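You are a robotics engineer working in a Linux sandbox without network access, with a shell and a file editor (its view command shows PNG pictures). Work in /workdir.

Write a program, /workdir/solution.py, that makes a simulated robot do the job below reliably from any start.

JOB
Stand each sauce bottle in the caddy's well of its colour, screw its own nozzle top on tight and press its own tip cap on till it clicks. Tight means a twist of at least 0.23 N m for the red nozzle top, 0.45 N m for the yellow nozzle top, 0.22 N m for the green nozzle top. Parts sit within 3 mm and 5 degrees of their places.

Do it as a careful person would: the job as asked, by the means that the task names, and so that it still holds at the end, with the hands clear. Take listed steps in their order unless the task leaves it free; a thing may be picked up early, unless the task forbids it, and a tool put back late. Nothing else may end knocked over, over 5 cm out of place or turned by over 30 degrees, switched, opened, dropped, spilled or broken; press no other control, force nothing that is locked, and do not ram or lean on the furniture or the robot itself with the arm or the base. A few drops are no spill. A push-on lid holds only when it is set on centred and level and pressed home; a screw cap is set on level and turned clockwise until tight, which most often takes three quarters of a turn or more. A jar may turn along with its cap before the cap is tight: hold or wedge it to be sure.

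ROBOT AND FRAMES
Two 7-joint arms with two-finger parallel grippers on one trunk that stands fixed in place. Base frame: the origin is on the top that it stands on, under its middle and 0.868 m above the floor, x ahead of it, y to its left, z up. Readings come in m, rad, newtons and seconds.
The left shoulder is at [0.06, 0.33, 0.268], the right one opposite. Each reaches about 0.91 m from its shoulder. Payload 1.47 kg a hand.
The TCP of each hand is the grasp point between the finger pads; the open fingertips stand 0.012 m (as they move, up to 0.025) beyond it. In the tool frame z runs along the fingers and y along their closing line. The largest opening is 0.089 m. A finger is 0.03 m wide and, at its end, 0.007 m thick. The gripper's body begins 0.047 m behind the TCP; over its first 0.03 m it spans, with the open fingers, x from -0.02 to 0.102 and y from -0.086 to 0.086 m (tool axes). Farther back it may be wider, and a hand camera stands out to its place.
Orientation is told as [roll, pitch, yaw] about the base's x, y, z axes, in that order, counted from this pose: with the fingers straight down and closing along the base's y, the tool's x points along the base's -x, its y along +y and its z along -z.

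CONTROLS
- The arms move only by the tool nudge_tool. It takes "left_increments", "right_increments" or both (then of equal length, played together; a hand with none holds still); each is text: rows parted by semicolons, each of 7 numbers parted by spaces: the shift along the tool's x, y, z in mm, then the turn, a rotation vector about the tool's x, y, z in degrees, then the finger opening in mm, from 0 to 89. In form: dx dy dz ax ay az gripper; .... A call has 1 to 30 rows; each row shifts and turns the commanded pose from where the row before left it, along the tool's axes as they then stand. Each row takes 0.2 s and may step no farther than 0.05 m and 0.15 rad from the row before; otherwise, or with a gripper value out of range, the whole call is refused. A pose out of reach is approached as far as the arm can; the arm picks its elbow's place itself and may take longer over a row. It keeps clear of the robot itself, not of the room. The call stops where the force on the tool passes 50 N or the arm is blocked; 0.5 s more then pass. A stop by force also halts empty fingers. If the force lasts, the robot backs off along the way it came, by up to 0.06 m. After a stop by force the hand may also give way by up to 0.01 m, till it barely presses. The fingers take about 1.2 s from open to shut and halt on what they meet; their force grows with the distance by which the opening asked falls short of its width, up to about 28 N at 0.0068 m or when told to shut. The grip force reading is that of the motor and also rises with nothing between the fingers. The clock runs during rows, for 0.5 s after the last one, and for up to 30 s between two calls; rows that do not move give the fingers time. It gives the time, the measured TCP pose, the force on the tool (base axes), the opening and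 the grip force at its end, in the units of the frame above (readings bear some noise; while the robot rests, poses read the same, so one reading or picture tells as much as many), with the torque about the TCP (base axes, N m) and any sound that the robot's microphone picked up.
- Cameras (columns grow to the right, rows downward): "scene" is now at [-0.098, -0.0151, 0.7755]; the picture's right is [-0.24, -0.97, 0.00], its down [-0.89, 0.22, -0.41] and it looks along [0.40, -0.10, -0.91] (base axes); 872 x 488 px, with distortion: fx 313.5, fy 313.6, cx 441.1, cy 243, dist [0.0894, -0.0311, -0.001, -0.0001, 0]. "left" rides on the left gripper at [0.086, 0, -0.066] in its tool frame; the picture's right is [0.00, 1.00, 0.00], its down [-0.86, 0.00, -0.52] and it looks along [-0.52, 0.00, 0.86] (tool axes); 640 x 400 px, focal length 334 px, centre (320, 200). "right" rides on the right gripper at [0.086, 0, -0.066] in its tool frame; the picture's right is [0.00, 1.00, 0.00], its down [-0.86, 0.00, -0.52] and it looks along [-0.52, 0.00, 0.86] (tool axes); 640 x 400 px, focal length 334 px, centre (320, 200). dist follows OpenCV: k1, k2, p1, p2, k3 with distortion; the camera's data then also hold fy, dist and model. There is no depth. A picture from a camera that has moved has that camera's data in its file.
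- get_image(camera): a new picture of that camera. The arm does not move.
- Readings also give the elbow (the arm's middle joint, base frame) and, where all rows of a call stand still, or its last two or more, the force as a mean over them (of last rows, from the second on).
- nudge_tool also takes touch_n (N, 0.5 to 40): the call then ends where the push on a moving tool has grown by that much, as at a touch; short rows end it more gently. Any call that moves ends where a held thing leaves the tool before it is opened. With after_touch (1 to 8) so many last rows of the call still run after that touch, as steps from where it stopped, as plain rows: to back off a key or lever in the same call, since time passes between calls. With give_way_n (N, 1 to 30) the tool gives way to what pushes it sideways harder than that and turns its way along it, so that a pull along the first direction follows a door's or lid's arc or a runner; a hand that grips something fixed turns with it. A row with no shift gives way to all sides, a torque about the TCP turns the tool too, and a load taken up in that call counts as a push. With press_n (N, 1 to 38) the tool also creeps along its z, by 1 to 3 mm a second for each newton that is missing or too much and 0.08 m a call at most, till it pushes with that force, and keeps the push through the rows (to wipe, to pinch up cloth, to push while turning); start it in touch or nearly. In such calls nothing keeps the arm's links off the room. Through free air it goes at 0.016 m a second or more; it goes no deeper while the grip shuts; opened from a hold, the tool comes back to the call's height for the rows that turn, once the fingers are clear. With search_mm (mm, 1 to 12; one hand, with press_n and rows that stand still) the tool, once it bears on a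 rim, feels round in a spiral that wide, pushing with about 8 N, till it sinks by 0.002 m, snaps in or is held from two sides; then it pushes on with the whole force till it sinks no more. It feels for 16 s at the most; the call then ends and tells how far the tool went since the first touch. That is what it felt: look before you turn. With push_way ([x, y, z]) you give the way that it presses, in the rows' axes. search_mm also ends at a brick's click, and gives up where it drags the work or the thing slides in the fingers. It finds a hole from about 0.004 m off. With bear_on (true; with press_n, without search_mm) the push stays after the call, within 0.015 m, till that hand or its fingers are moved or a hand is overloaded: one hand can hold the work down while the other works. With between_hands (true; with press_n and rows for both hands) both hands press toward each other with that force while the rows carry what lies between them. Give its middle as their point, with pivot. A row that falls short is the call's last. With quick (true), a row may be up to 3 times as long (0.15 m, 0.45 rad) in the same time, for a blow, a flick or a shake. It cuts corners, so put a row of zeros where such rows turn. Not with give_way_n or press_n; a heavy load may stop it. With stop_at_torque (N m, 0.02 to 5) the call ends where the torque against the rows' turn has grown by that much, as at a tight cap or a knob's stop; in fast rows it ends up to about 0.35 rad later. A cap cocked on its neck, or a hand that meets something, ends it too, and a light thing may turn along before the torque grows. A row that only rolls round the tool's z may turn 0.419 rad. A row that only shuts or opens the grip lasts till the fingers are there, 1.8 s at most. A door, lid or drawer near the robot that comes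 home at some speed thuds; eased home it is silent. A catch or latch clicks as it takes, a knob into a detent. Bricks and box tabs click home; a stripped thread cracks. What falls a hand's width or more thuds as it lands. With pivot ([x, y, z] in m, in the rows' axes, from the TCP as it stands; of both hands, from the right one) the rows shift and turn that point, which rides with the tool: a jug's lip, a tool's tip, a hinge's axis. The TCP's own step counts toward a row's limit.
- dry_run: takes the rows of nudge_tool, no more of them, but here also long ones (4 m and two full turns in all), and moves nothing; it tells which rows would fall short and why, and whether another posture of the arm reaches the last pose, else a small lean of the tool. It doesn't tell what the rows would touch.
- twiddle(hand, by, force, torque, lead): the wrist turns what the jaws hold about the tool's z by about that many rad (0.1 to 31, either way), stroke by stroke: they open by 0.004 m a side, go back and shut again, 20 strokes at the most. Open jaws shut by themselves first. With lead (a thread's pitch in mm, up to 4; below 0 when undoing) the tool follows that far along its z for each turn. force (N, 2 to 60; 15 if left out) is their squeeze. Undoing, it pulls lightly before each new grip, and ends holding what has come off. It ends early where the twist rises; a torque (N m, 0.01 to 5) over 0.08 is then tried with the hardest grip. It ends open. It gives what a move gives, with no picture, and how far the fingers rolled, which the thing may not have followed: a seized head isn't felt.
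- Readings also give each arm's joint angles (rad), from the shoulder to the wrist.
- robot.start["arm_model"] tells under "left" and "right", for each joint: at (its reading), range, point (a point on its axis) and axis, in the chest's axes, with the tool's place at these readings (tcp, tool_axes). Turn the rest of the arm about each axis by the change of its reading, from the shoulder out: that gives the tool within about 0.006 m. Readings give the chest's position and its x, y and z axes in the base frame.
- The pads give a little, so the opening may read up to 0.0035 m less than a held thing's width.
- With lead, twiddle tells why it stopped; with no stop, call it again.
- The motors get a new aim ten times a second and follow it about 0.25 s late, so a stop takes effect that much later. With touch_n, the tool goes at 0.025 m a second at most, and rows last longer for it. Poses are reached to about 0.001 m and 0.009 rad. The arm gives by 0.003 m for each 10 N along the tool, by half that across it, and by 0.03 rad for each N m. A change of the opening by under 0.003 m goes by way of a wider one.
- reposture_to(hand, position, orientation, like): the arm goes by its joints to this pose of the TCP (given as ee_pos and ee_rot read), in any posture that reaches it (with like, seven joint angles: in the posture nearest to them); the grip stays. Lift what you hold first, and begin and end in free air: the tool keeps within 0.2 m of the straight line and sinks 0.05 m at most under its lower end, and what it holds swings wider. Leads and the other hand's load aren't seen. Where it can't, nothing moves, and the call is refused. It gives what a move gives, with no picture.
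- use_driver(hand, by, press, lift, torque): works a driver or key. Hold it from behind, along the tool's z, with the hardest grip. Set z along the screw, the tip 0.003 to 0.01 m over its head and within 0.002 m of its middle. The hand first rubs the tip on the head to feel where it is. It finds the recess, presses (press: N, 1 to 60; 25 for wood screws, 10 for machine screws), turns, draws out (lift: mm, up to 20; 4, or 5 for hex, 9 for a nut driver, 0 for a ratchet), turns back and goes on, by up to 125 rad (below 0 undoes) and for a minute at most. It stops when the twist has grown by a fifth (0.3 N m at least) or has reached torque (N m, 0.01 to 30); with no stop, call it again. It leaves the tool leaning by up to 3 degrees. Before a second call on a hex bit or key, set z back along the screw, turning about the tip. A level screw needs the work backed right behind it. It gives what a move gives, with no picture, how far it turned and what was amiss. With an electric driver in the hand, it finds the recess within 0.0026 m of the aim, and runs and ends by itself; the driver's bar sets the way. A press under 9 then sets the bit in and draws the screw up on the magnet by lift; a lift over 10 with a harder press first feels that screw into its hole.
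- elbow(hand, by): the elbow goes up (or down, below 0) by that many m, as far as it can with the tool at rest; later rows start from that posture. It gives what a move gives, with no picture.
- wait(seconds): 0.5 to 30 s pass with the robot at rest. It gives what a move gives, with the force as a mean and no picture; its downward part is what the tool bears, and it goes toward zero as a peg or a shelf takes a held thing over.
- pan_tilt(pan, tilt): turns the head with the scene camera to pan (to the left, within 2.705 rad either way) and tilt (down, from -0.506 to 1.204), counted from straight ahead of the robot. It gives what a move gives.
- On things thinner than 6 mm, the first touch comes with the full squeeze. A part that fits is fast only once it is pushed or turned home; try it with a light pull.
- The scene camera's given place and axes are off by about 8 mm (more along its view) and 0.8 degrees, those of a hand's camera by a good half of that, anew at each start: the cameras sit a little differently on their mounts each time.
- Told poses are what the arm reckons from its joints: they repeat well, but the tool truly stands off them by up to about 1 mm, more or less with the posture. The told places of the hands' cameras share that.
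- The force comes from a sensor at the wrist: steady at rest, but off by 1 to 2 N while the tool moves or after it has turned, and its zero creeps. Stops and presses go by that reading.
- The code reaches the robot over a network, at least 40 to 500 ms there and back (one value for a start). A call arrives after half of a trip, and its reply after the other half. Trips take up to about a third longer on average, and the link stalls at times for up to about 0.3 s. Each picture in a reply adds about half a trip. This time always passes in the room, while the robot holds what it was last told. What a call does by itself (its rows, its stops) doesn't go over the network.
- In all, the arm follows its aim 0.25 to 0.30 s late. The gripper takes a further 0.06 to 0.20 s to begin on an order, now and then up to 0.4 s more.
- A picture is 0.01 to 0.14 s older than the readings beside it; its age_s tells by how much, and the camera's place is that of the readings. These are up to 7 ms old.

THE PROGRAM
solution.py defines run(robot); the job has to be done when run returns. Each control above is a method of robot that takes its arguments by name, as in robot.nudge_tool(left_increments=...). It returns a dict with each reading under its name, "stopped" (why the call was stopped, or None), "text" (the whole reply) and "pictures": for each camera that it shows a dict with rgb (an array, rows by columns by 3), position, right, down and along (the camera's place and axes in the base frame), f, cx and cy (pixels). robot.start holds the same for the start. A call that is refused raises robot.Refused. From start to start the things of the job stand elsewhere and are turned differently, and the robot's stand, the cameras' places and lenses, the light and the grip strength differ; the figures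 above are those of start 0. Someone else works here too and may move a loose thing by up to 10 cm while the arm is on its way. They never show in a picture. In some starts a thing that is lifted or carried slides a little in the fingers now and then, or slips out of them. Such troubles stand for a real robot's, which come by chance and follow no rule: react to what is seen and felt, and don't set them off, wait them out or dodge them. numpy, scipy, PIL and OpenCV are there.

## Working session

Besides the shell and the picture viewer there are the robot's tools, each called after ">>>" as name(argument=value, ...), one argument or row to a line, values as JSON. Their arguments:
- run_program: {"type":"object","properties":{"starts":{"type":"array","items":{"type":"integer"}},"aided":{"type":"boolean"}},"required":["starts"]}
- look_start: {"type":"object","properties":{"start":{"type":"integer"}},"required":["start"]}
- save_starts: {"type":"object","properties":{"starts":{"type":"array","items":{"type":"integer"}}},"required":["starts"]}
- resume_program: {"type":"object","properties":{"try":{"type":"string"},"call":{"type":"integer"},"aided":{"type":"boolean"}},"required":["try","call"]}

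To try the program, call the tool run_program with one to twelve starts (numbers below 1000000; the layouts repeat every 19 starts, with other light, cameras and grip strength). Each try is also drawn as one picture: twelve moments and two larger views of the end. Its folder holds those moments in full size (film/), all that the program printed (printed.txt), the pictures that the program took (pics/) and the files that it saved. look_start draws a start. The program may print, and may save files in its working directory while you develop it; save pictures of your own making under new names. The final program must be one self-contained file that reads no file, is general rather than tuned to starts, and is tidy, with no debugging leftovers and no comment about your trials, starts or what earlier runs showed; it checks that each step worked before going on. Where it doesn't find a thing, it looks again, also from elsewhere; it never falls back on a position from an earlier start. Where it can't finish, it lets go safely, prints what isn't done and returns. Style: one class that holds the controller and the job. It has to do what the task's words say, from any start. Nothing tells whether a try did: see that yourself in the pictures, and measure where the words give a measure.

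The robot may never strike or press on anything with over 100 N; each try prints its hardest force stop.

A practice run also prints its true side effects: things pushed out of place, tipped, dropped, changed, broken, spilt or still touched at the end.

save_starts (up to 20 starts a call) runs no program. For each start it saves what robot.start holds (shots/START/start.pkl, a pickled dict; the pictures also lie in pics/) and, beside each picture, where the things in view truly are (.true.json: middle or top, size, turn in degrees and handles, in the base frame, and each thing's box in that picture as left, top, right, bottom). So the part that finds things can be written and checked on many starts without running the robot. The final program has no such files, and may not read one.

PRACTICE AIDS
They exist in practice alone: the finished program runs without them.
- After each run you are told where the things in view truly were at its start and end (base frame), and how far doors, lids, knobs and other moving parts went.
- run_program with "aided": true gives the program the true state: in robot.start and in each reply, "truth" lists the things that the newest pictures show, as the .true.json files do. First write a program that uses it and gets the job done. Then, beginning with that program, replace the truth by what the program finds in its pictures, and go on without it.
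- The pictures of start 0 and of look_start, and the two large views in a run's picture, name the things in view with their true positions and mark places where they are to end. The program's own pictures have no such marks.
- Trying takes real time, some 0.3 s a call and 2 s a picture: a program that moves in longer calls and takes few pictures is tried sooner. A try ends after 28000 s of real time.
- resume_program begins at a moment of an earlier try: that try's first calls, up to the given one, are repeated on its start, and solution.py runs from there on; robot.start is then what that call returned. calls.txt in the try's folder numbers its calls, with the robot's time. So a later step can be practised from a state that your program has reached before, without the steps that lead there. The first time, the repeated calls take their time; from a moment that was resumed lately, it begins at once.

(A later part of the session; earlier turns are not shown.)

```bash
cd /workdir; cat > work/base.py <<'E'
import numpy as np, pickle, json
from scipy.spatial.transform import Rotation as Rot
R0=np.diag([-1.,1,-1])
def rpy(r): return Rot.from_euler('xyz',r).as_matrix()@R0
def yawR(y): return rpy([0,0,y])
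class B:
    def __init__(s,robot):
        s.r=robot; s.s=robot.start; s.g={'left':89,'right':89}; s.log=[]; s.truth={}
        s.take(robot.start)
    def take(s,o):
        s.s=o
        tr=o.get('truth')
        if tr:
            if isinstance(tr,dict): tr=tr.get('things',tr)
            for t in tr: s.truth[t['name']]=t
        return o
    def pose(s,h): return np.array(s.s[h+'_ee_pos']),rpy(s.s[h+'_ee_rot'])
    def rows(s,h,p,R,g=None,step=0.04,rs=0.13,start=None):
        p0,Ra=start or s.pose(h)
        g=s.g[h] if g is None else g
        rv=Rot.from_matrix(Ra.T@R).as_rotvec()
        n=int(max(1,np.ceil(np.linalg.norm(p-p0)/step),np.ceil(np.linalg.norm(rv)/rs)))
        out=[];Rc=Ra
        for i in range(n):
            d=Rc.T@(p-p0)/n*1000
            out.append([*d,*np.degrees(rv/n),g]); Rc=Rc@Rot.from_rotvec(rv/n).as_matrix()
        return out
    def txt(s,rows): return '; '.join(' '.join(f'{v:.3f}' for v in r) for r in rows)
    def nudge(s,h,rows,**k):
        for i in range(0,len(rows),30):
            o=s.take(s.r.nudge_tool(**{h+'_increments':s.txt(rows[i:i+30])},**k))
            s.g[h]=rows[-1][6]
            if o['stopped']: break
        return o
    def go(s,h,p,R=None,g=None,step=0.04,rs=0.13,**k):
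        p=np.array(p,float)
        if R is None: R=s.pose(h)[1]
        o=s.nudge(h,s.rows(h,p,R,g,step,rs),**k)
        s.rep(h,f'go {np.round(p,4)}')
        return o
    def rep(s,h,m=''):
        o=s.s
        print(f"[{o['t']:.1f}] {h} {m} -> {o[h+'_ee_pos']} {o[h+'_ee_rot']} F{o[h+'_force']} T{o[h+'_ft_torque']} w{o[h+'_width']} g{o[h+'_grip_force']} q{o[h+'_joint angles']} stop={o['stopped']}", *[l for l in o['text'].split('\n') if not l.startswith(('t:','left_','right_','chest','head'))])
    def grip(s,h,g,**k):
        o=s.nudge(h,[[0,0,0,0,0,0,g]],**k); s.rep(h,f'grip {g}'); return o
    def pic(s,c,tag=''):
        o=s.take(s.r.get_image(camera=c)); s.log.append((tag,c,o)); return o['pictures'][c]
    def dump(s,n='log.pkl'): pickle.dump([(t,c,dict(o)) for t,c,o in s.log],open(n,'wb'))
E
cat > work/e1.py <<'E'
def run(robot):
    b=B(robot)
    print(type(robot.start.get('truth')), str(robot.start.get('truth'))[:300])
    o=b.go('left',[0.33,0.0,0.30],yawR(0))
    print(o.keys()); print(o['text']); print(o['pictures'].keys())
    o=b.r.get_image(camera='left'); print(o.keys()); print(o['text'])
    b.go('left',[0.25,-0.12,0.30],yawR(-1.57)); b.pic('left')
    b.go('left',[0.235,-0.14,0.12],yawR(-1.57)); b.pic('left')
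    b.go('left',[0.235,-0.18,0.08],yawR(-1.57)); b.pic('left')
    b.go('left',[0.235,-0.14,0.22],yawR(-1.57))
    b.go('left',[0.169,0.016,0.22],yawR(-1.57)); b.pic('left')
    b.go('left',[0.169,0.016,0.17],yawR(-1.57)); b.pic('left')
    b.go('left',[0.169,0.016,0.125],yawR(-1.57)); b.pic('left')
    b.go('left',[0.169,0.016,0.22],yawR(-1.57))
    b.go('left',[0.209,0.278,0.22],yawR(-1.57))
    b.go('left',[0.209,0.278,0.04],yawR(-1.57)); b.pic('left')
    b.go('left',[0.209,0.278,0.22],yawR(-1.57))
    b.go('right',[0.26,-0.592,0.25],yawR(0)); b.pic('right')
    b.go('right',[0.30,-0.592,0.08],yawR(0)); b.pic('right')
    b.go('right',[0.30,-0.592,0.03],yawR(0)); b.pic('right')
    b.go('right',[0.30,-0.592,0.25],yawR(0))
    b.pic('scene')
    b.dump()
E
cat work/base.py work/e1.py > solution.py
```

```text
(no output)
```

>>> run_program(
  starts=[0],
  aided=true,
)

```text
start 0: the program crashed; ended at 7 s after 4 calls; force stops 0; side effects: none; picture: runs/002_start0/film.png
truly, at the start (base frame, m): red sauce bottle middle [0.213, -0.375, 0.073], turned -3.0 degrees; yellow sauce bottle middle [0.273, 0.143, 0.073], turned -67.0 degrees; green sauce bottle middle [0.169, 0.016, 0.073], turned 105.0 degrees; red nozzle top middle [0.144, 0.151, 0.025], turned 10.0 degrees; red tip cap middle [0.245, -0.539, 0.011], turned -161.0 degrees; yellow nozzle top middle [0.107, -0.455, 0.025], turned 124.0 degrees; yellow tip cap middle [0.209, 0.278, 0.011], turned 6.0 degrees; green nozzle top middle [0.3, -0.592, 0.025], turned 170.0 degrees; green tip cap middle [0.291, -0.485, 0.011], turned -85.0 degrees; fork middle [0.448, -0.084, 0.022], turned 20.0 degrees; fork middle [0.54, 0.029, 0.025], turned 68.0 degrees; large wooden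 board middle [0.554, -0.113, 0.006], turned -90.0 degrees; fork middle [0.591, 0.048, 0.022], turned 144.0 degrees; fork middle [0.608, -0.075, 0.022], turned -34.0 degrees; slotted spoon middle [0.48, -0.197, 0.022], turned -105.0 degrees; spoon middle [0.628, -0.122, 0.018], turned -15.0 degrees
truly, at the end (base frame, m): red sauce bottle middle [0.213, -0.375, 0.073], turned -3.0 degrees; yellow sauce bottle middle [0.273, 0.143, 0.073], turned -67.0 degrees; green sauce bottle middle [0.169, 0.016, 0.073], turned 105.0 degrees; red nozzle top middle [0.144, 0.151, 0.025], turned 10.0 degrees; red tip cap middle [0.245, -0.539, 0.011], turned -161.0 degrees; yellow nozzle top middle [0.107, -0.455, 0.025], turned 124.0 degrees; yellow tip cap middle [0.209, 0.278, 0.011], turned 6.0 degrees; green nozzle top middle [0.3, -0.592, 0.025], turned 170.0 degrees; green tip cap middle [0.291, -0.485, 0.011], turned -85.0 degrees; bottle caddy middle [0.235, -0.18, 0.026], turned -90.0 degrees; fork middle [0.448, -0.084, 0.022], turned 20.0 degrees; slotted spoon middle [0.48, -0.197, 0.022], turned -105.0 degrees; large wooden board middle [0.554, -0.113, 0.006], turned -90.0 degrees; fork middle [0.54, 0.029, 0.025], turned 68.0 degrees
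.0 q[0.579, -0.19, 0.281, 2.028, 0.052, 1.295, -2.302] stop=None left joints allow a turn about the tool's z of: [0.698, -6.109]
dict_keys(['stopped', 'text', 't', 'left_ee_pos', 'left_ee_rot', 'left_force', 'left_ft_torque', 'left_width', 'left_grip_force', 'left_joint angles', 'left_elbow', 'right_ee_pos', 'right_ee_rot', 'right_force', 'right_ft_torque', 'right_width', 'right_grip_force', 'right_joint angles', 'right_elbow', "left joints allow a turn about the tool's z of", 'chest position', 'chest axes', 'head pan, tilt', 'truth', 'pictures'])
t: 1.6
left_ee_pos: [0.3293, 0.0006, 0.3003]
left_ee_rot: [0.0, -0.002, -0.002]
left_force: [0.3, 0.3, 0.3]
left_ft_torque: [-0.05, 0.04, 0.01]
left_width: 0.0888
left_grip_force: 0.0
left_joint angles: [0.579, -0.19, 0.281, 2.028, 0.052, 1.295, -2.302]
left_elbow: [0.047, 0.3209, 0.565]
right_ee_pos: [0.068, -0.7302, 0.3153]
right_ee_rot: [0.002, 0.0, -0.002]
right_force: [0.0, 0.1, 0.1]
right_ft_torque: [0.0, -0.01, -0.01]
right_width: 0.0888
right_grip_force: 0.1
right_joint angles: [-1.529, -0.267, -0.019, 2.066, -0.005, 1.342, 1.597]
right_elbow: [0.0579, -0.3029, 0.5651]
left joints allow a turn about the tool's z of: [0.698, -6.109]
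chest position: [-0.0001, -0.0, 0.2681]
chest axes: [[1.0, 0.0001, 0.0], [-0.0001, 1.0, 0.0], [0.0, 0.0, 1.0]]
head pan, tilt: [-0.239, 1.15]
dict_keys([])
dict_keys(['stopped', 'text', 'taken', 'truth', 'pictures'])
taken
[6.8] left go [ 0.25 -0.12  0.3 ] -> [0.2512, -0.1209, 0.2999] [-0.007, 0.0, -1.563] F[-0.5, -0.1, -0.6] T[0.02, -0.06, 0.02] w0.0888 g0.0 q[3.035, -0.777, -1.374, 1.737, -0.75, 1.587, -2.985] stop=None left joints allow a turn about the tool's z of: [0.0, -6.283]
Traceback (most recent call last):
  File "solution.py", line 56, in run
    b.go('left',[0.235,-0.14,0.12],yawR(-1.57)); b.pic('left')
    ~~~~^^^^^^^^^^^^^^^^^^^^^^^^^^^^^^^^^^^^^^^
  File "solution.py", line 38, in go
    o=s.nudge(h,s.rows(h,p,R,g,step,rs),**k)
                ~~~~~~^^^^^^^^^^^^^^^^^
  File "solution.py", line 19, in rows
    p0,Ra=start or s.pose(h)
                   ~~~~~~^^^
  File "solution.py", line 17, in pose
    def pose(s,h): return np.array(s.s[h+'_ee_pos']),rpy(s.s[h+'_ee_rot'])
                                   ~~~^^^^^^^^^^^^^
KeyError: 'left_ee_pos'
```

```bash
cd /workdir; python3 - <<'E'
s=open('work/base.py').read()
s=s.replace("        s.s=o\n        tr","        if 't' in o: s.s=o\n        tr")
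s=s.replace("s.log.append((tag,c,o))","s.log.append((tag,c,{**s.s,**o}))")
s=s.replace("'chest','head'","'chest','head','left joints','right joints'")
open('work/base.py','w').write(s)
E
cat > work/e1.py <<'E'
def run(robot):
    b=B(robot)
    b.go('left',[0.33,0.0,0.30],yawR(1.5))
    b.go('left',[0.25,-0.12,0.30],yawR(3.0)); b.pic('left')
    b.go('left',[0.235,-0.14,0.14],yawR(3.14)); b.pic('left')
    b.go('left',[0.235,-0.18,0.08],yawR(3.14)); b.pic('left')
    b.go('left',[0.235,-0.14,0.22],yawR(3.14))
    b.go('left',[0.169,0.016,0.22],yawR(3.14)); b.pic('left')
    b.go('left',[0.169,0.016,0.17],yawR(3.14)); b.pic('left')
    b.go('left',[0.169,0.016,0.125],yawR(3.14)); b.pic('left')
    b.go('left',[0.169,0.016,0.22],yawR(3.14))
    b.go('left',[0.33,0.1,0.25],yawR(3.14))
    b.go('right',[0.26,-0.592,0.25],yawR(0)); b.pic('right')
    b.go('right',[0.30,-0.592,0.08],yawR(0)); b.pic('right')
    b.go('right',[0.30,-0.592,0.03],yawR(0)); b.pic('right')
    b.go('right',[0.30,-0.592,0.12],yawR(0))
    b.go('right',[0.291,-0.50,0.12],yawR(1.57)); b.pic('right')
    b.go('right',[0.291,-0.485,0.03],yawR(1.57)); b.pic('right')
    b.go('right',[0.30,-0.55,0.25],yawR(1.57))
    b.pic('scene')
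    b.dump()
E
cat work/base.py work/e1.py > solution.py
```

```text
(no output)
```

>>> run_program(
  starts=[0],
  aided=true,
)

```text
start 0: the program ran to its end; ended at 33 s after 29 calls; force stops 0; side effects: none; picture: runs/003_start0/film.png
truly, at the start (base frame, m): red sauce bottle middle [0.213, -0.375, 0.073], turned -3.0 degrees; yellow sauce bottle middle [0.273, 0.143, 0.073], turned -67.0 degrees; green sauce bottle middle [0.169, 0.016, 0.073], turned 105.0 degrees; red nozzle top middle [0.144, 0.151, 0.025], turned 10.0 degrees; red tip cap middle [0.245, -0.539, 0.011], turned -161.0 degrees; yellow nozzle top middle [0.107, -0.455, 0.025], turned 124.0 degrees; yellow tip cap middle [0.209, 0.278, 0.011], turned 6.0 degrees; green nozzle top middle [0.3, -0.592, 0.025], turned 170.0 degrees; green tip cap middle [0.291, -0.485, 0.011], turned -85.0 degrees; fork middle [0.448, -0.084, 0.022], turned 20.0 degrees; fork middle [0.54, 0.029, 0.025], turned 68.0 degrees; large wooden board middle [0.554, -0.113, 0.006], turned -90.0 degrees; fork middle [0.591, 0.048, 0.022], turned 144.0 degrees; fork middle [0.608, -0.075, 0.022], turned -34.0 degrees; slotted spoon middle [0.48, -0.197, 0.022], turned -105.0 degrees; spoon middle [0.628, -0.122, 0.018], turned -15.0 degrees
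truly, at the end (base frame, m): red sauce bottle middle [0.213, -0.375, 0.073], turned -3.0 degrees; yellow sauce bottle middle [0.273, 0.143, 0.073], turned -67.0 degrees; green sauce bottle middle [0.169, 0.016, 0.073], turned 105.0 degrees; red nozzle top middle [0.144, 0.151, 0.025], turned 10.0 degrees; red tip cap middle [0.245, -0.539, 0.011], turned -161.0 degrees; yellow nozzle top middle [0.107, -0.455, 0.025], turned 124.0 degrees; yellow tip cap middle [0.209, 0.278, 0.011], turned 6.0 degrees; green nozzle top middle [0.3, -0.592, 0.025], turned 170.0 degrees; green tip cap middle [0.291, -0.485, 0.011], turned -85.0 degrees; fork middle [0.54, 0.029, 0.025], turned 68.0 degrees; fork middle [0.448, -0.084, 0.022], turned 20.0 degrees; fork middle [0.591, 0.048, 0.022], turned 144.0 degrees; bottle caddy middle [0.235, -0.18, 0.026], turned -90.0 degrees; large wooden board middle [0.554, -0.113, 0.006], turned -90.0 degrees; fork middle [0.608, -0.075, 0.022], turned -34.0 degrees; slotted spoon middle [0.48, -0.197, 0.022], turned -105.0 degrees
9, 0.0] w0.0888 g0.0 q[0.71, 0.126, 0.532, 1.934, -0.079, 1.1, 1.271] stop=None
[12.7] left go [0.169 0.016 0.22 ] -> [0.1693, 0.0165, 0.2199] [0.002, -0.002, 3.138] F[0.9, 0.9, 1.4] T[-0.12, 0.14, -0.01] w0.0888 g0.0 q[0.744, -0.517, 0.438, 2.503, 0.236, 1.124, 1.023] stop=None
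[14.1] left go [0.169 0.016 0.17 ] -> [0.1689, 0.015, 0.1701] [-0.003, -0.003, 3.138] F[0.4, 0.8, 1.2] T[-0.12, 0.06, -0.01] w0.0888 g0.1 q[0.737, -0.438, 0.482, 2.592, 0.244, 0.962, 1.031] stop=None
[15.4] left go [0.169 0.016 0.125] -> [0.1699, 0.0159, 0.1249] [-0.003, 0.004, -3.136] F[0.5, 1.1, 1.3] T[-0.17, 0.08, -0.01] w0.0888 g0.0 q[0.721, -0.347, 0.527, 2.667, 0.236, 0.792, 1.059] stop=None
[16.9] left go [0.169 0.016 0.22 ] -> [0.1687, 0.0167, 0.2203] [0.005, 0.004, 3.138] F[0.6, 0.9, 1.0] T[-0.15, 0.09, 0.0] w0.0888 g0.1 q[0.766, -0.52, 0.421, 2.508, 0.227, 1.119, 1.031] stop=None
[18.6] left go [0.33 0.1  0.25] -> [0.3307, 0.1, 0.2491] [0.0, -0.009, 3.138] F[0.9, 0.8, 1.3] T[-0.12, 0.14, -0.01] w0.0888 g0.0 q[0.559, -0.4, 0.126, 2.367, 0.059, 1.178, 0.649] stop=None
[20.9] right go [ 0.26  -0.592  0.25 ] -> [0.2596, -0.5915, 0.2504] [0.0, 0.002, -0.002] F[-0.4, 0.0, 0.0] T[0.01, -0.06, 0.0] w0.0888 g0.1 q[-1.314, -0.531, 0.337, 2.44, 0.178, 1.215, 2.059] stop=None
[22.8] right go [ 0.3   -0.592  0.08 ] -> [0.3008, -0.5921, 0.0802] [0.003, 0.003, -0.002] F[-0.1, 0.3, -0.1] T[-0.04, -0.02, 0.0] w0.0888 g0.2 q[-1.311, -0.115, 0.494, 2.637, 0.094, 0.611, 2.246] stop=None
[24.2] right go [ 0.3   -0.592  0.03 ] -> [0.3001, -0.5914, 0.0291] [0.0, -0.005, 0.007] F[-0.1, -0.3, 0.3] T[0.05, -0.01, 0.0] w0.0888 g0.0 q[-1.321, 0.063, 0.48, 2.669, -0.065, 0.414, 2.351] stop=None
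[25.7] right go [ 0.3   -0.592  0.12 ] -> [0.3003, -0.5918, 0.1206] [-0.002, 0.0, -0.004] F[0.2, 0.1, 0.0] T[-0.01, 0.03, 0.01] w0.0888 g0.0 q[-1.279, -0.237, 0.456, 2.606, 0.152, 0.756, 2.201] stop=None
[29.0] right go [ 0.291 -0.5    0.12 ] -> [0.2911, -0.5011, 0.1208] [0.002, 0.004, 1.574] F[-2.2, -1.0, 1.1] T[0.15, -0.32, -0.05] w0.0888 g0.0 q[-0.892, -0.489, 0.276, 2.819, 0.173, 0.803, 0.799] stop=None
[30.5] right go [ 0.291 -0.485  0.03 ] -> [0.2905, -0.4832, 0.0299] [0.0, -0.005, 1.571] F[-2.5, -0.9, 1.0] T[0.13, -0.37, -0.06] w0.0888 g0.1 q[-0.887, -0.18, 0.34, 2.927, 0.169, 0.393, 0.864] stop=None
[32.7] right go [ 0.3  -0.55  0.25] -> [0.2992, -0.5514, 0.2501] [-0.004, -0.001, 1.571] F[-2.6, -0.9, 1.0] T[0.12, -0.39, -0.05] w0.0888 g0.0 q[-0.974, -0.524, 0.192, 2.454, 0.105, 1.203, 0.726] stop=None
```

```bash
cd /workdir; ls runs/003_start0 runs/003_start0/pics | head -40; cat > work/mont.py <<'E'
import sys,cv2,numpy as np
out=sys.argv[1]; cols=int(sys.argv[2]); sc=float(sys.argv[3]); fs=sys.argv[4:]
ims=[cv2.imread(f) for f in fs]
h,w=ims[0].shape[:2]; h=int(h*sc); w=int(w*sc)
ims=[cv2.putText(cv2.resize(i,(w,h),interpolation=cv2.INTER_AREA if sc<1 else cv2.INTER_CUBIC),f.split('/')[-1][:-4],(3,14),0,0.45,(255,0,255),1) for i,f in zip(ims,fs)]
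while len(ims)%cols: ims.append(ims[0]*0)
cv2.imwrite(out,np.vstack([np.hstack(ims[i:i+cols]) for i in range(0,len(ims),cols)]))
E
python3 work/mont.py work/m.png 2 1 $(ls runs/003_start0/pics/*left.png | tail -6); python3 work/mont.py work/m2.png 2 1 $(ls runs/003_start0/pics/*right.png | tail -4)
```

```text
runs/003_start0:
calls.txt
film
film.png
log.pkl
pics
printed.txt
solution.py

runs/003_start0/pics:
000_left.json
000_left.png
000_right.json
000_right.png
000_scene.json
000_scene.png
004_left.json
004_left.png
006_left.json
006_left.png
008_left.json
008_left.png
012_left.json
012_left.png
014_left.json
014_left.png
016_left.json
016_left.png
021_right.json
021_right.png
023_right.json
023_right.png
026_right.json
026_right.png
029_right.json
029_right.png
032_right.json
032_right.png
034_scene.json
034_scene.png
```

View /workdir/work/m.png

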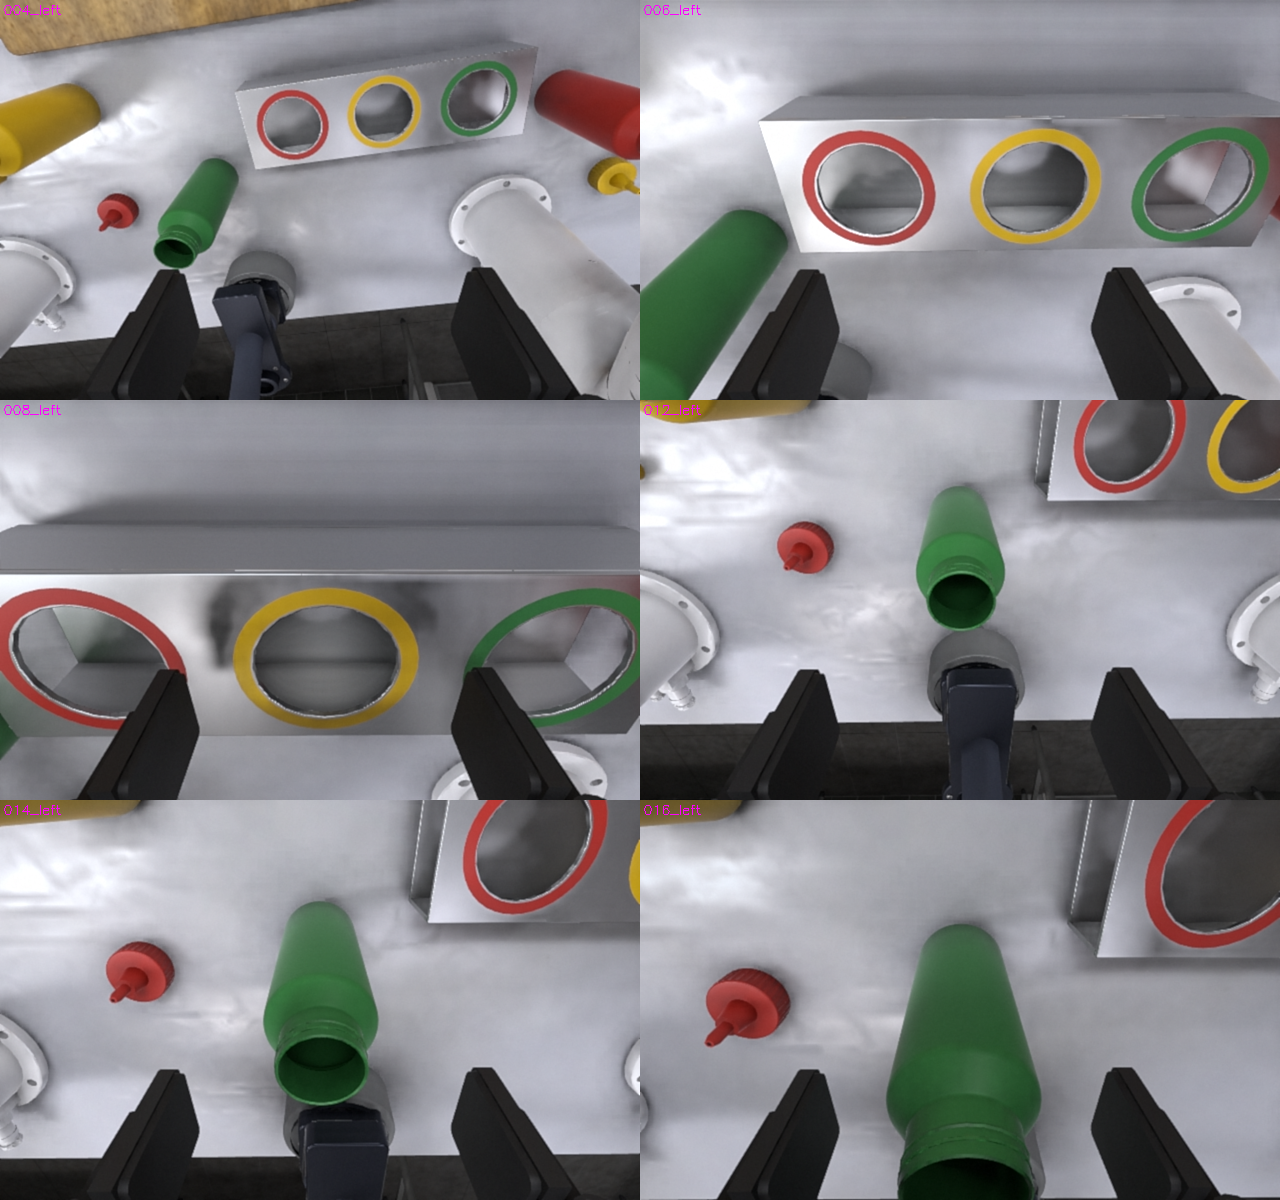

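View /workdir/work/m2.png

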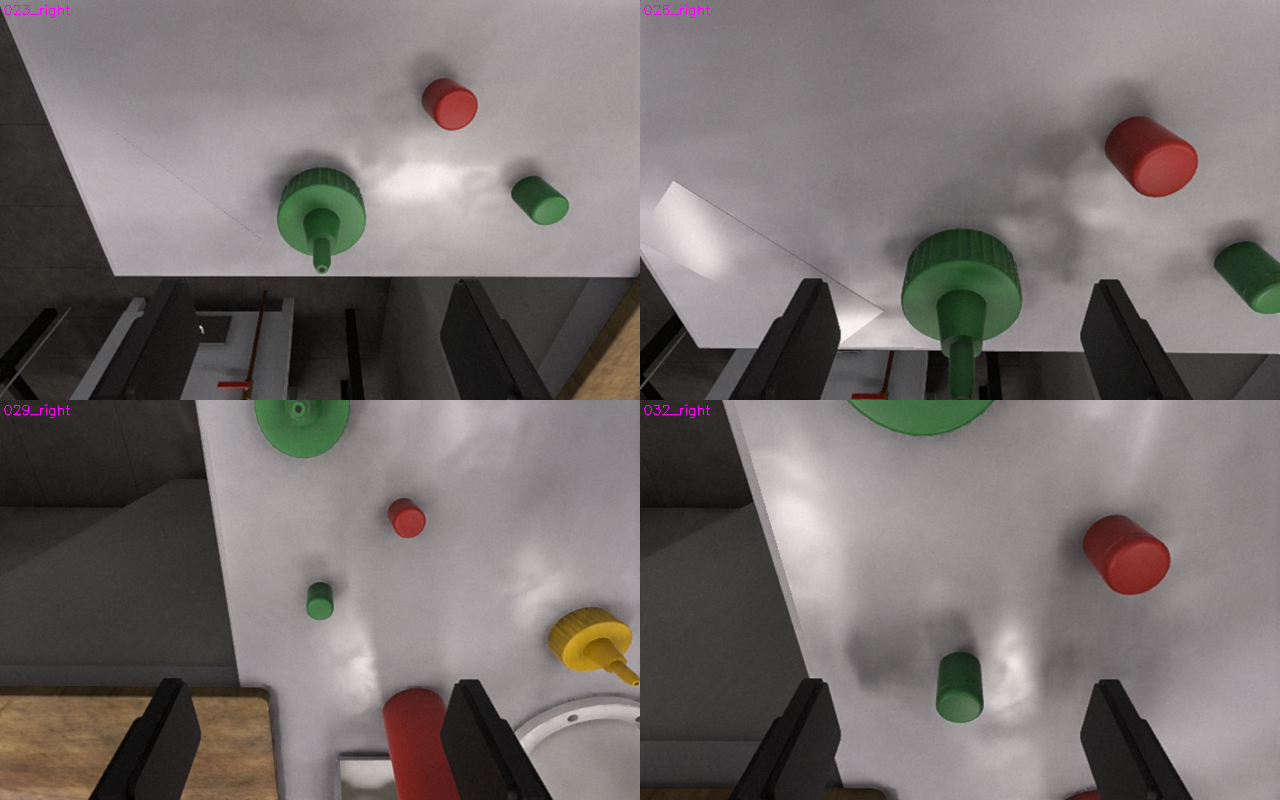

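```bash
cd /workdir; cat > work/kin.py <<'E'
import numpy as np, pickle
from scipy.spatial.transform import Rotation as Rot
def rod(a,t):
    K=np.array([[0,-a[2],a[1]],[a[2],0,-a[0]],[-a[1],a[0],0]]); return np.eye(3)+np.sin(t)*K+(1-np.cos(t))*K@K
class Arm:
    def __init__(s,m,chest=np.array([0,0,0.268])):
        s.at=np.array(m['at']); s.rng=np.array(m['range']); s.pt=np.array(m['point'])+chest
        s.ax=np.array(m['axis']); s.ax/=np.linalg.norm(s.ax,axis=1)[:,None]
        s.tcp=np.array(m['tcp'])+chest; s.R=np.array(m['tool_axes']).T
    def fk(s,q):
        R=np.eye(3);t=np.zeros(3);P=[];A=[]
        for i in range(7):
            P.append(R@s.pt[i]+t);A.append(R@s.ax[i])
            r=rod(s.ax[i],q[i]-s.at[i]); t=t+R@(s.pt[i]-r@s.pt[i]); R=R@r
        return R@s.tcp+t,R@s.R,np.array(P),np.array(A)
E
python3 - <<'E'
import sys; sys.path.insert(0,'work')
from kin import *
np.set_printoptions(precision=4,suppress=True,linewidth=150)
d=pickle.load(open('shots/0/start.pkl','rb'))
for h in ['left','right']:
    a=Arm(d['arm_model'][h])
    p,R,P,A=a.fk(np.zeros(7)); print(h,p,'\n',R,'\n',np.hstack([P,A]))
L=pickle.load(open('runs/003_start0/log.pkl','rb'))
for t,c,o in L:
    if c=='scene': continue
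    a=Arm(d['arm_model'][c]); p,R,P,A=a.fk(o[c+'_joint angles'])
    Rm=Rot.from_euler('xyz',o[c+'_ee_rot']).as_matrix()@np.diag([-1,1,-1.])
    pc=o['pictures'][c]
    print(c,(p-o[c+'_ee_pos'])*1000,Rot.from_matrix(R.T@Rm).as_rotvec(), Rm.T@(pc['position']-o[c+'_ee_pos']),Rm.T@pc['along'],Rm.T@pc['right'],pc['f'])
print([ (t['name'],t['size']) for t in L[-2][2]['truth']])
for s in range(19):
    d=pickle.load(open(f'shots/{s}/start.pkl','rb'))
    print(s,d['left_joint angles'],d['right_joint angles'],[d['pictures'][c]['f'] for c in ['left','right','scene']])
E
```

```text
left [-0.0412  0.3299  1.1504] 
 [[-1.      0.0002 -0.0001]
 [-0.0002 -1.     -0.    ]
 [-0.0001 -0.      1.    ]] 
 [[ 0.06    0.33    0.268   0.      0.     -1.    ]
 [ 0.06    0.33    0.268  -0.      1.      0.    ]
 [ 0.06    0.33    0.561   0.0001  0.     -1.    ]
 [ 0.1124  0.33    0.561  -0.      1.     -0.    ]
 [ 0.0348  0.33    0.9035  0.      0.     -1.    ]
 [ 0.0348  0.33    0.9035 -0.0001  1.     -0.    ]
 [-0.0412  0.33    1.0006  0.0001  0.     -1.    ]]
right [-0.0411 -0.33    1.1504] 
 [[-1.      0.     -0.0002]
 [-0.     -1.     -0.0001]
 [-0.0002 -0.0001  1.    ]] 
 [[ 0.06   -0.33    0.268   0.      0.      1.    ]
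 [ 0.06   -0.33    0.268   0.      1.      0.    ]
 [ 0.06   -0.33    0.5611 -0.0001 -0.0001  1.    ]
 [ 0.1125 -0.33    0.561   0.0001  1.      0.0001]
 [ 0.0349 -0.33    0.9036 -0.0001 -0.      1.    ]
 [ 0.0349 -0.33    0.9036  0.      1.      0.0001]
 [-0.041  -0.33    1.0006 -0.0002 -0.0001  1.    ]]
left [-0.1313 -0.3282  0.4304] [ 0.0015 -0.0007  0.0008] [ 0.0867 -0.0005 -0.0657] [-0.5163 -0.0001  0.8564] [0.0005 1.     0.0005] 334.4
left [-0.4145  0.3517 -0.8596] [-0.0022  0.0013  0.0004] [ 0.0863 -0.0006 -0.0655] [-0.5161  0.0001  0.8565] [0.0011 1.     0.0006] 334.4
left [-0.0459  0.7453 -0.3861] [-0.0026 -0.0012  0.0005] [ 0.0857 -0.0009 -0.0651] [-0.5161 -0.0019  0.8566] [0.0001 1.     0.0022] 334.4
left [-0.4577 -0.0243 -0.1176] [-0.0005 -0.0014 -0.0008] [ 0.0865  0.0003 -0.066 ] [-0.5164 -0.0026  0.8563] [0.0004 1.     0.0033] 334.4
left [-0.0328 -0.2986  0.0017] [-0.0008  0.0003 -0.0026] [ 0.0868 -0.0009 -0.0658] [-0.5165 -0.001   0.8563] [-0.0001  1.      0.001 ] 334.4
left [-0.0241 -0.3834  0.3473] [ 0.001  -0.0003 -0.001 ] [ 0.0863 -0.0003 -0.066 ] [-0.5164 -0.0004  0.8563] [-0.0007  1.      0.0001] 334.4
right [ 0.1396  0.478  -0.0315] [ 0.0008 -0.0002  0.0009] [ 0.0869  0.0002 -0.0661] [-0.5186  0.0018  0.8551] [ 0.0007  1.     -0.0017] 334.4
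right [ 0.383  -0.3765  0.1647] [-0.0014  0.0007  0.0004] [ 0.0868 -0.0003 -0.066 ] [-0.5189 -0.0001  0.8549] [0.0002 1.     0.0001] 334.4
right [ 0.1079 -0.1276  0.1926] [-0.0008 -0.0004  0.001 ] [ 0.0868 -0.0002 -0.0665] [-0.5196 -0.0003  0.8544] [0.0003 1.     0.0005] 334.4
right [ 0.0691 -0.1457  0.1271] [0.0001 0.0004 0.0007] [ 0.0864  0.0004 -0.0661] [-0.5196  0.0004  0.8543] [ 0.      1.     -0.0004] 334.4
right [-0.1335 -0.5769  0.2319] [ 0.0003  0.0007 -0.0022] [ 0.0868  0.0003 -0.0666] [-0.5175 -0.0007  0.8557] [0.0009 1.     0.0014] 334.4
[('red sauce bottle', [0.052, 0.052, 0.145]), ('yellow sauce bottle', [0.052, 0.052, 0.145]), ('green sauce bottle', [0.052, 0.052, 0.145]), ('red nozzle top', [0.043, 0.043, 0.05]), ('red tip cap', [0.017, 0.017, 0.021]), ('yellow tip cap', [0.017, 0.017, 0.021]), ('green nozzle top', [0.043, 0.043, 0.05]), ('green tip cap', [0.017, 0.017, 0.021]), ('bottle caddy', [0.27, 0.08, 0.052]), ('fork', [0.171, 0.023, 0.02]), ('fork', [0.182, 0.025, 0.02]), ('slotted spoon', [0.188, 0.048, 0.02]), ('fork', [0.178, 0.024, 0.02]), ('large wooden board', [0.574, 0.449, 0.012]), ('fork', [0.177, 0.024, 0.02])]
0 [0.546, 0.244, 0.227, 1.667, -0.058, 1.237, -2.358] [-1.529, -0.267, -0.019, 2.066, -0.005, 1.342, 1.599] [334.4, 334.4, 313.5]
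1 [0.738, 0.318, 0.059, 1.623, -0.019, 1.201, -2.339] [-1.524, -0.258, -0.023, 1.925, -0.005, 1.473, 1.597] [334.4, 334.4, 308.3]
2 [0.792, 0.129, 0.106, 1.656, -0.014, 1.358, -2.241] [-1.485, -0.26, -0.058, 2.166, -0.016, 1.236, 1.604] [334.4, 334.4, 367.0]
3 [0.761, 0.063, 0.091, 1.787, -0.005, 1.292, -2.288] [-1.391, -0.269, -0.138, 2.033, -0.035, 1.374, 1.625] [334.4, 334.4, 325.3]
4 [0.841, 0.143, 0.065, 1.635, -0.009, 1.365, -2.236] [-1.531, -0.265, -0.017, 2.089, -0.005, 1.319, 1.595] [334.4, 334.4, 318.5]
5 [0.789, 0.152, 0.124, 1.515, -0.019, 1.475, -2.229] [-1.531, -0.265, -0.016, 2.119, -0.005, 1.288, 1.595] [334.4, 334.4, 362.8]
6 [0.843, 0.141, 0.061, 1.604, -0.009, 1.398, -2.238] [-1.543, -0.25, -0.007, 2.218, -0.002, 1.171, 1.593] [334.4, 334.4, 321.0]
7 [0.452, 0.195, 0.298, 1.489, -0.058, 1.466, -2.391] [-1.527, -0.264, -0.019, 2.115, -0.005, 1.292, 1.597] [334.4, 334.4, 319.0]
8 [0.791, 0.122, 0.105, 1.667, -0.012, 1.351, -2.246] [-1.48, -0.255, -0.063, 2.201, -0.017, 1.194, 1.606] [334.4, 334.4, 381.2]
9 [0.606, 0.213, 0.138, 1.428, -0.03, 1.503, -2.4] [-1.237, -0.257, -0.012, 2.185, -0.003, 1.211, 1.894] [334.4, 334.4, 393.0]
10 [0.759, 0.04, 0.073, 1.696, -0.003, 1.405, -2.306] [-1.237, -0.255, -0.012, 2.189, -0.003, 1.21, 1.894] [334.4, 334.4, 306.8]
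11 [0.62, 0.216, 0.127, 1.642, -0.028, 1.285, -2.389] [-1.393, -0.265, -0.14, 2.142, -0.038, 1.262, 1.625] [334.4, 334.4, 304.3]
12 [0.6, 0.208, 0.141, 1.475, -0.03, 1.463, -2.4] [-1.546, -0.215, -0.003, 2.306, 0.0, 1.052, 1.592] [334.4, 334.4, 297.6]
13 [0.794, 0.103, 0.084, 1.611, -0.01, 1.428, -2.264] [-1.546, -0.216, -0.002, 2.304, 0.0, 1.054, 1.592] [334.4, 334.4, 302.9]
14 [0.796, 0.101, 0.079, 1.604, -0.009, 1.436, -2.265] [-1.389, -0.271, -0.14, 2.066, -0.038, 1.342, 1.627] [334.4, 334.4, 336.3]
15 [0.679, 0.086, 0.195, 1.73, -0.017, 1.326, -2.265] [-1.525, -0.265, -0.023, 1.997, -0.007, 1.41, 1.597] [334.4, 334.4, 389.1]
16 [0.503, 0.264, 0.279, 1.71, -0.077, 1.18, -2.34] [-1.511, -0.215, -0.037, 2.307, -0.009, 1.052, 1.6] [334.4, 334.4, 300.9]
17 [0.843, 0.124, 0.049, 1.653, -0.007, 1.365, -2.25] [-1.525, -0.265, -0.021, 2.0, -0.005, 1.408, 1.597] [334.4, 334.4, 332.7]
18 [0.766, 0.091, 0.103, 1.789, -0.01, 1.264, -2.271] [-1.393, -0.267, -0.14, 2.135, -0.038, 1.274, 1.623] [334.4, 334.4, 319.0]
```

```bash
cd /workdir; python3 - <<'E'
s=open('work/base.py').read()
s=s.replace("        print(f\"[{o['t']:.1f}]","        P(f\"[{o['t']:.1f}]")
s=s.replace("class B:","LOGF=open('out.txt','w')\ndef P(*a): print(*a,file=LOGF,flush=True)\nclass B:")
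s+='''    def tr(s,*names):
        for n in names:
            t=s.truth.get(n); P('   truth',n,t and (t['centre'],t['yaw'],t['tilt'],t['foot_top_z']))
    def wait(s,t=0.5): return s.take(s.r.wait(seconds=t))
'''
open('work/base.py','w').write(s)
E
cat > work/e2.py <<'E'
def run(robot):
    b=B(robot)
    c=lambda n:np.array(b.truth[n]['centre'][:2])
    B_,T_,C_='yellow sauce bottle','yellow nozzle top','yellow tip cap'
    p=c(B_); W=c('bottle caddy')
    b.go('left',[*p,0.25],yawR(2.0)); b.go('left',[*p,0.25],yawR(2.0))
    b.go('left',[*p,0.16],yawR(2.0)); b.pic('left')
    b.go('left',[*p,0.110],yawR(2.0),step=0.02)
    b.grip('left',0); b.pic('left','held'); b.tr(B_)
    b.go('left',[*p,0.2],yawR(2.0)); b.wait(1); b.rep('left','wait')
    b.go('left',[*W,0.2],yawR(2.0)); b.go('left',[*W,0.175],yawR(2.0)); b.pic('left'); b.tr(B_)
    b.go('left',[*W,0.10],yawR(2.0),touch_n=5); b.pic('left'); b.tr(B_)
    b.grip('left',89); b.pic('left'); b.tr(B_)
    b.go('left',[*W,0.2],yawR(2.0)); b.pic('left'); b.tr(B_)
    b.go('left',[0.35,0.1,0.27],yawR(2.0))
    p=c(T_)
    b.go('right',[*p,0.25],yawR(1.57)); b.go('right',[*p,0.07],yawR(1.57)); b.pic('right')
    b.go('right',[*p,0.027],yawR(1.57),step=0.02,g=70)
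    b.grip('right',0); b.pic('right'); b.tr(T_)
    b.go('right',[*p,0.23],yawR(1.57)); b.pic('right'); b.tr(T_)
    b.go('right',[0.33,-0.4,0.23],yawR(3.0))
    b.go('right',[*W,0.23],yawR(4.6))
    W=c(B_)
    b.go('right',[*W,0.185],yawR(4.6)); b.wait(); b.pic('right'); b.tr(T_,B_)
    b.go('right',[*W,0.14],yawR(4.6),touch_n=4); b.pic('right'); b.tr(T_,B_)
    for i in range(8):
        b.nudge('right',[[0,0,0,0,0,7.5,0]]*4,press_n=6); b.rep('right','turn'); b.pic('right'); b.tr(T_,B_)
    b.dump()
E
cat work/base.py work/e2.py > solution.py
```

```text
(no output)
```

>>> run_program(
  starts=[5],
  aided=true,
)

```text
start 5: the program ran to its end; ended at 56 s after 50 calls; force stops 0; side effects: yellow sauce nozzle is still touched; picture: runs/004_start5/film.png
truly, at the start (base frame, m): red sauce bottle middle [0.136, -0.185, 0.073], turned 6.0 degrees; yellow sauce bottle middle [0.318, 0.096, 0.073], turned -12.0 degrees; green sauce bottle middle [0.161, 0.13, 0.073], turned 33.0 degrees; red nozzle top middle [0.188, -0.058, 0.025], turned 81.0 degrees; red tip cap middle [0.167, -0.314, 0.011], turned 45.0 degrees; yellow nozzle top middle [0.213, -0.569, 0.025], turned 37.0 degrees; yellow tip cap middle [0.201, -0.264, 0.011], turned 7.0 degrees; green nozzle top middle [0.273, -0.705, 0.025], turned 123.0 degrees; green tip cap middle [0.265, -0.448, 0.011], turned 140.0 degrees; fork middle [0.498, -0.134, 0.022], turned 20.0 degrees; bottle caddy middle [0.285, -0.23, 0.026], turned -90.0 degrees; fork middle [0.59, -0.021, 0.025], turned 68.0 degrees; slotted spoon middle [0.53, -0.247, 0.022], turned -105.0 degrees; large wooden board middle [0.605, -0.163, 0.006], turned -90.0 degrees; fork middle [0.641, -0.002,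 0.022], turned 144.0 degrees; fork middle [0.658, -0.125, 0.022], turned -34.0 degrees
truly, at the end (base frame, m): red sauce bottle middle [0.136, -0.185, 0.073], turned 6.0 degrees; yellow sauce bottle middle [0.286, -0.228, 0.08], turned -57.0 degrees; green sauce bottle middle [0.161, 0.13, 0.073], turned 33.0 degrees; red nozzle top middle [0.188, -0.058, 0.025], turned 81.0 degrees; red tip cap middle [0.167, -0.314, 0.011], turned 45.0 degrees; yellow nozzle top middle [0.287, -0.228, 0.168], turned -26.0 degrees; yellow tip cap middle [0.201, -0.264, 0.011], turned 7.0 degrees; green nozzle top middle [0.273, -0.705, 0.025], turned 123.0 degrees; bottle caddy middle [0.285, -0.23, 0.026], turned -90.0 degrees; slotted spoon middle [0.53, -0.247, 0.022], turned -105.0 degrees; fork middle [0.498, -0.134, 0.022], turned 20.0 degrees; fork middle [0.59, -0.021, 0.025], turned 68.0 degrees; large wooden board middle [0.605, -0.163, 0.006], turned -90.0 degrees; fork middle [0.641, -0.002, 0.022], turned 144.0 degrees; fork middle [0.658, -0.125, 0.022], turned -34.0 degrees; spoon middle [0.678, -0.172, 0.018], turned -15.0 degrees
```

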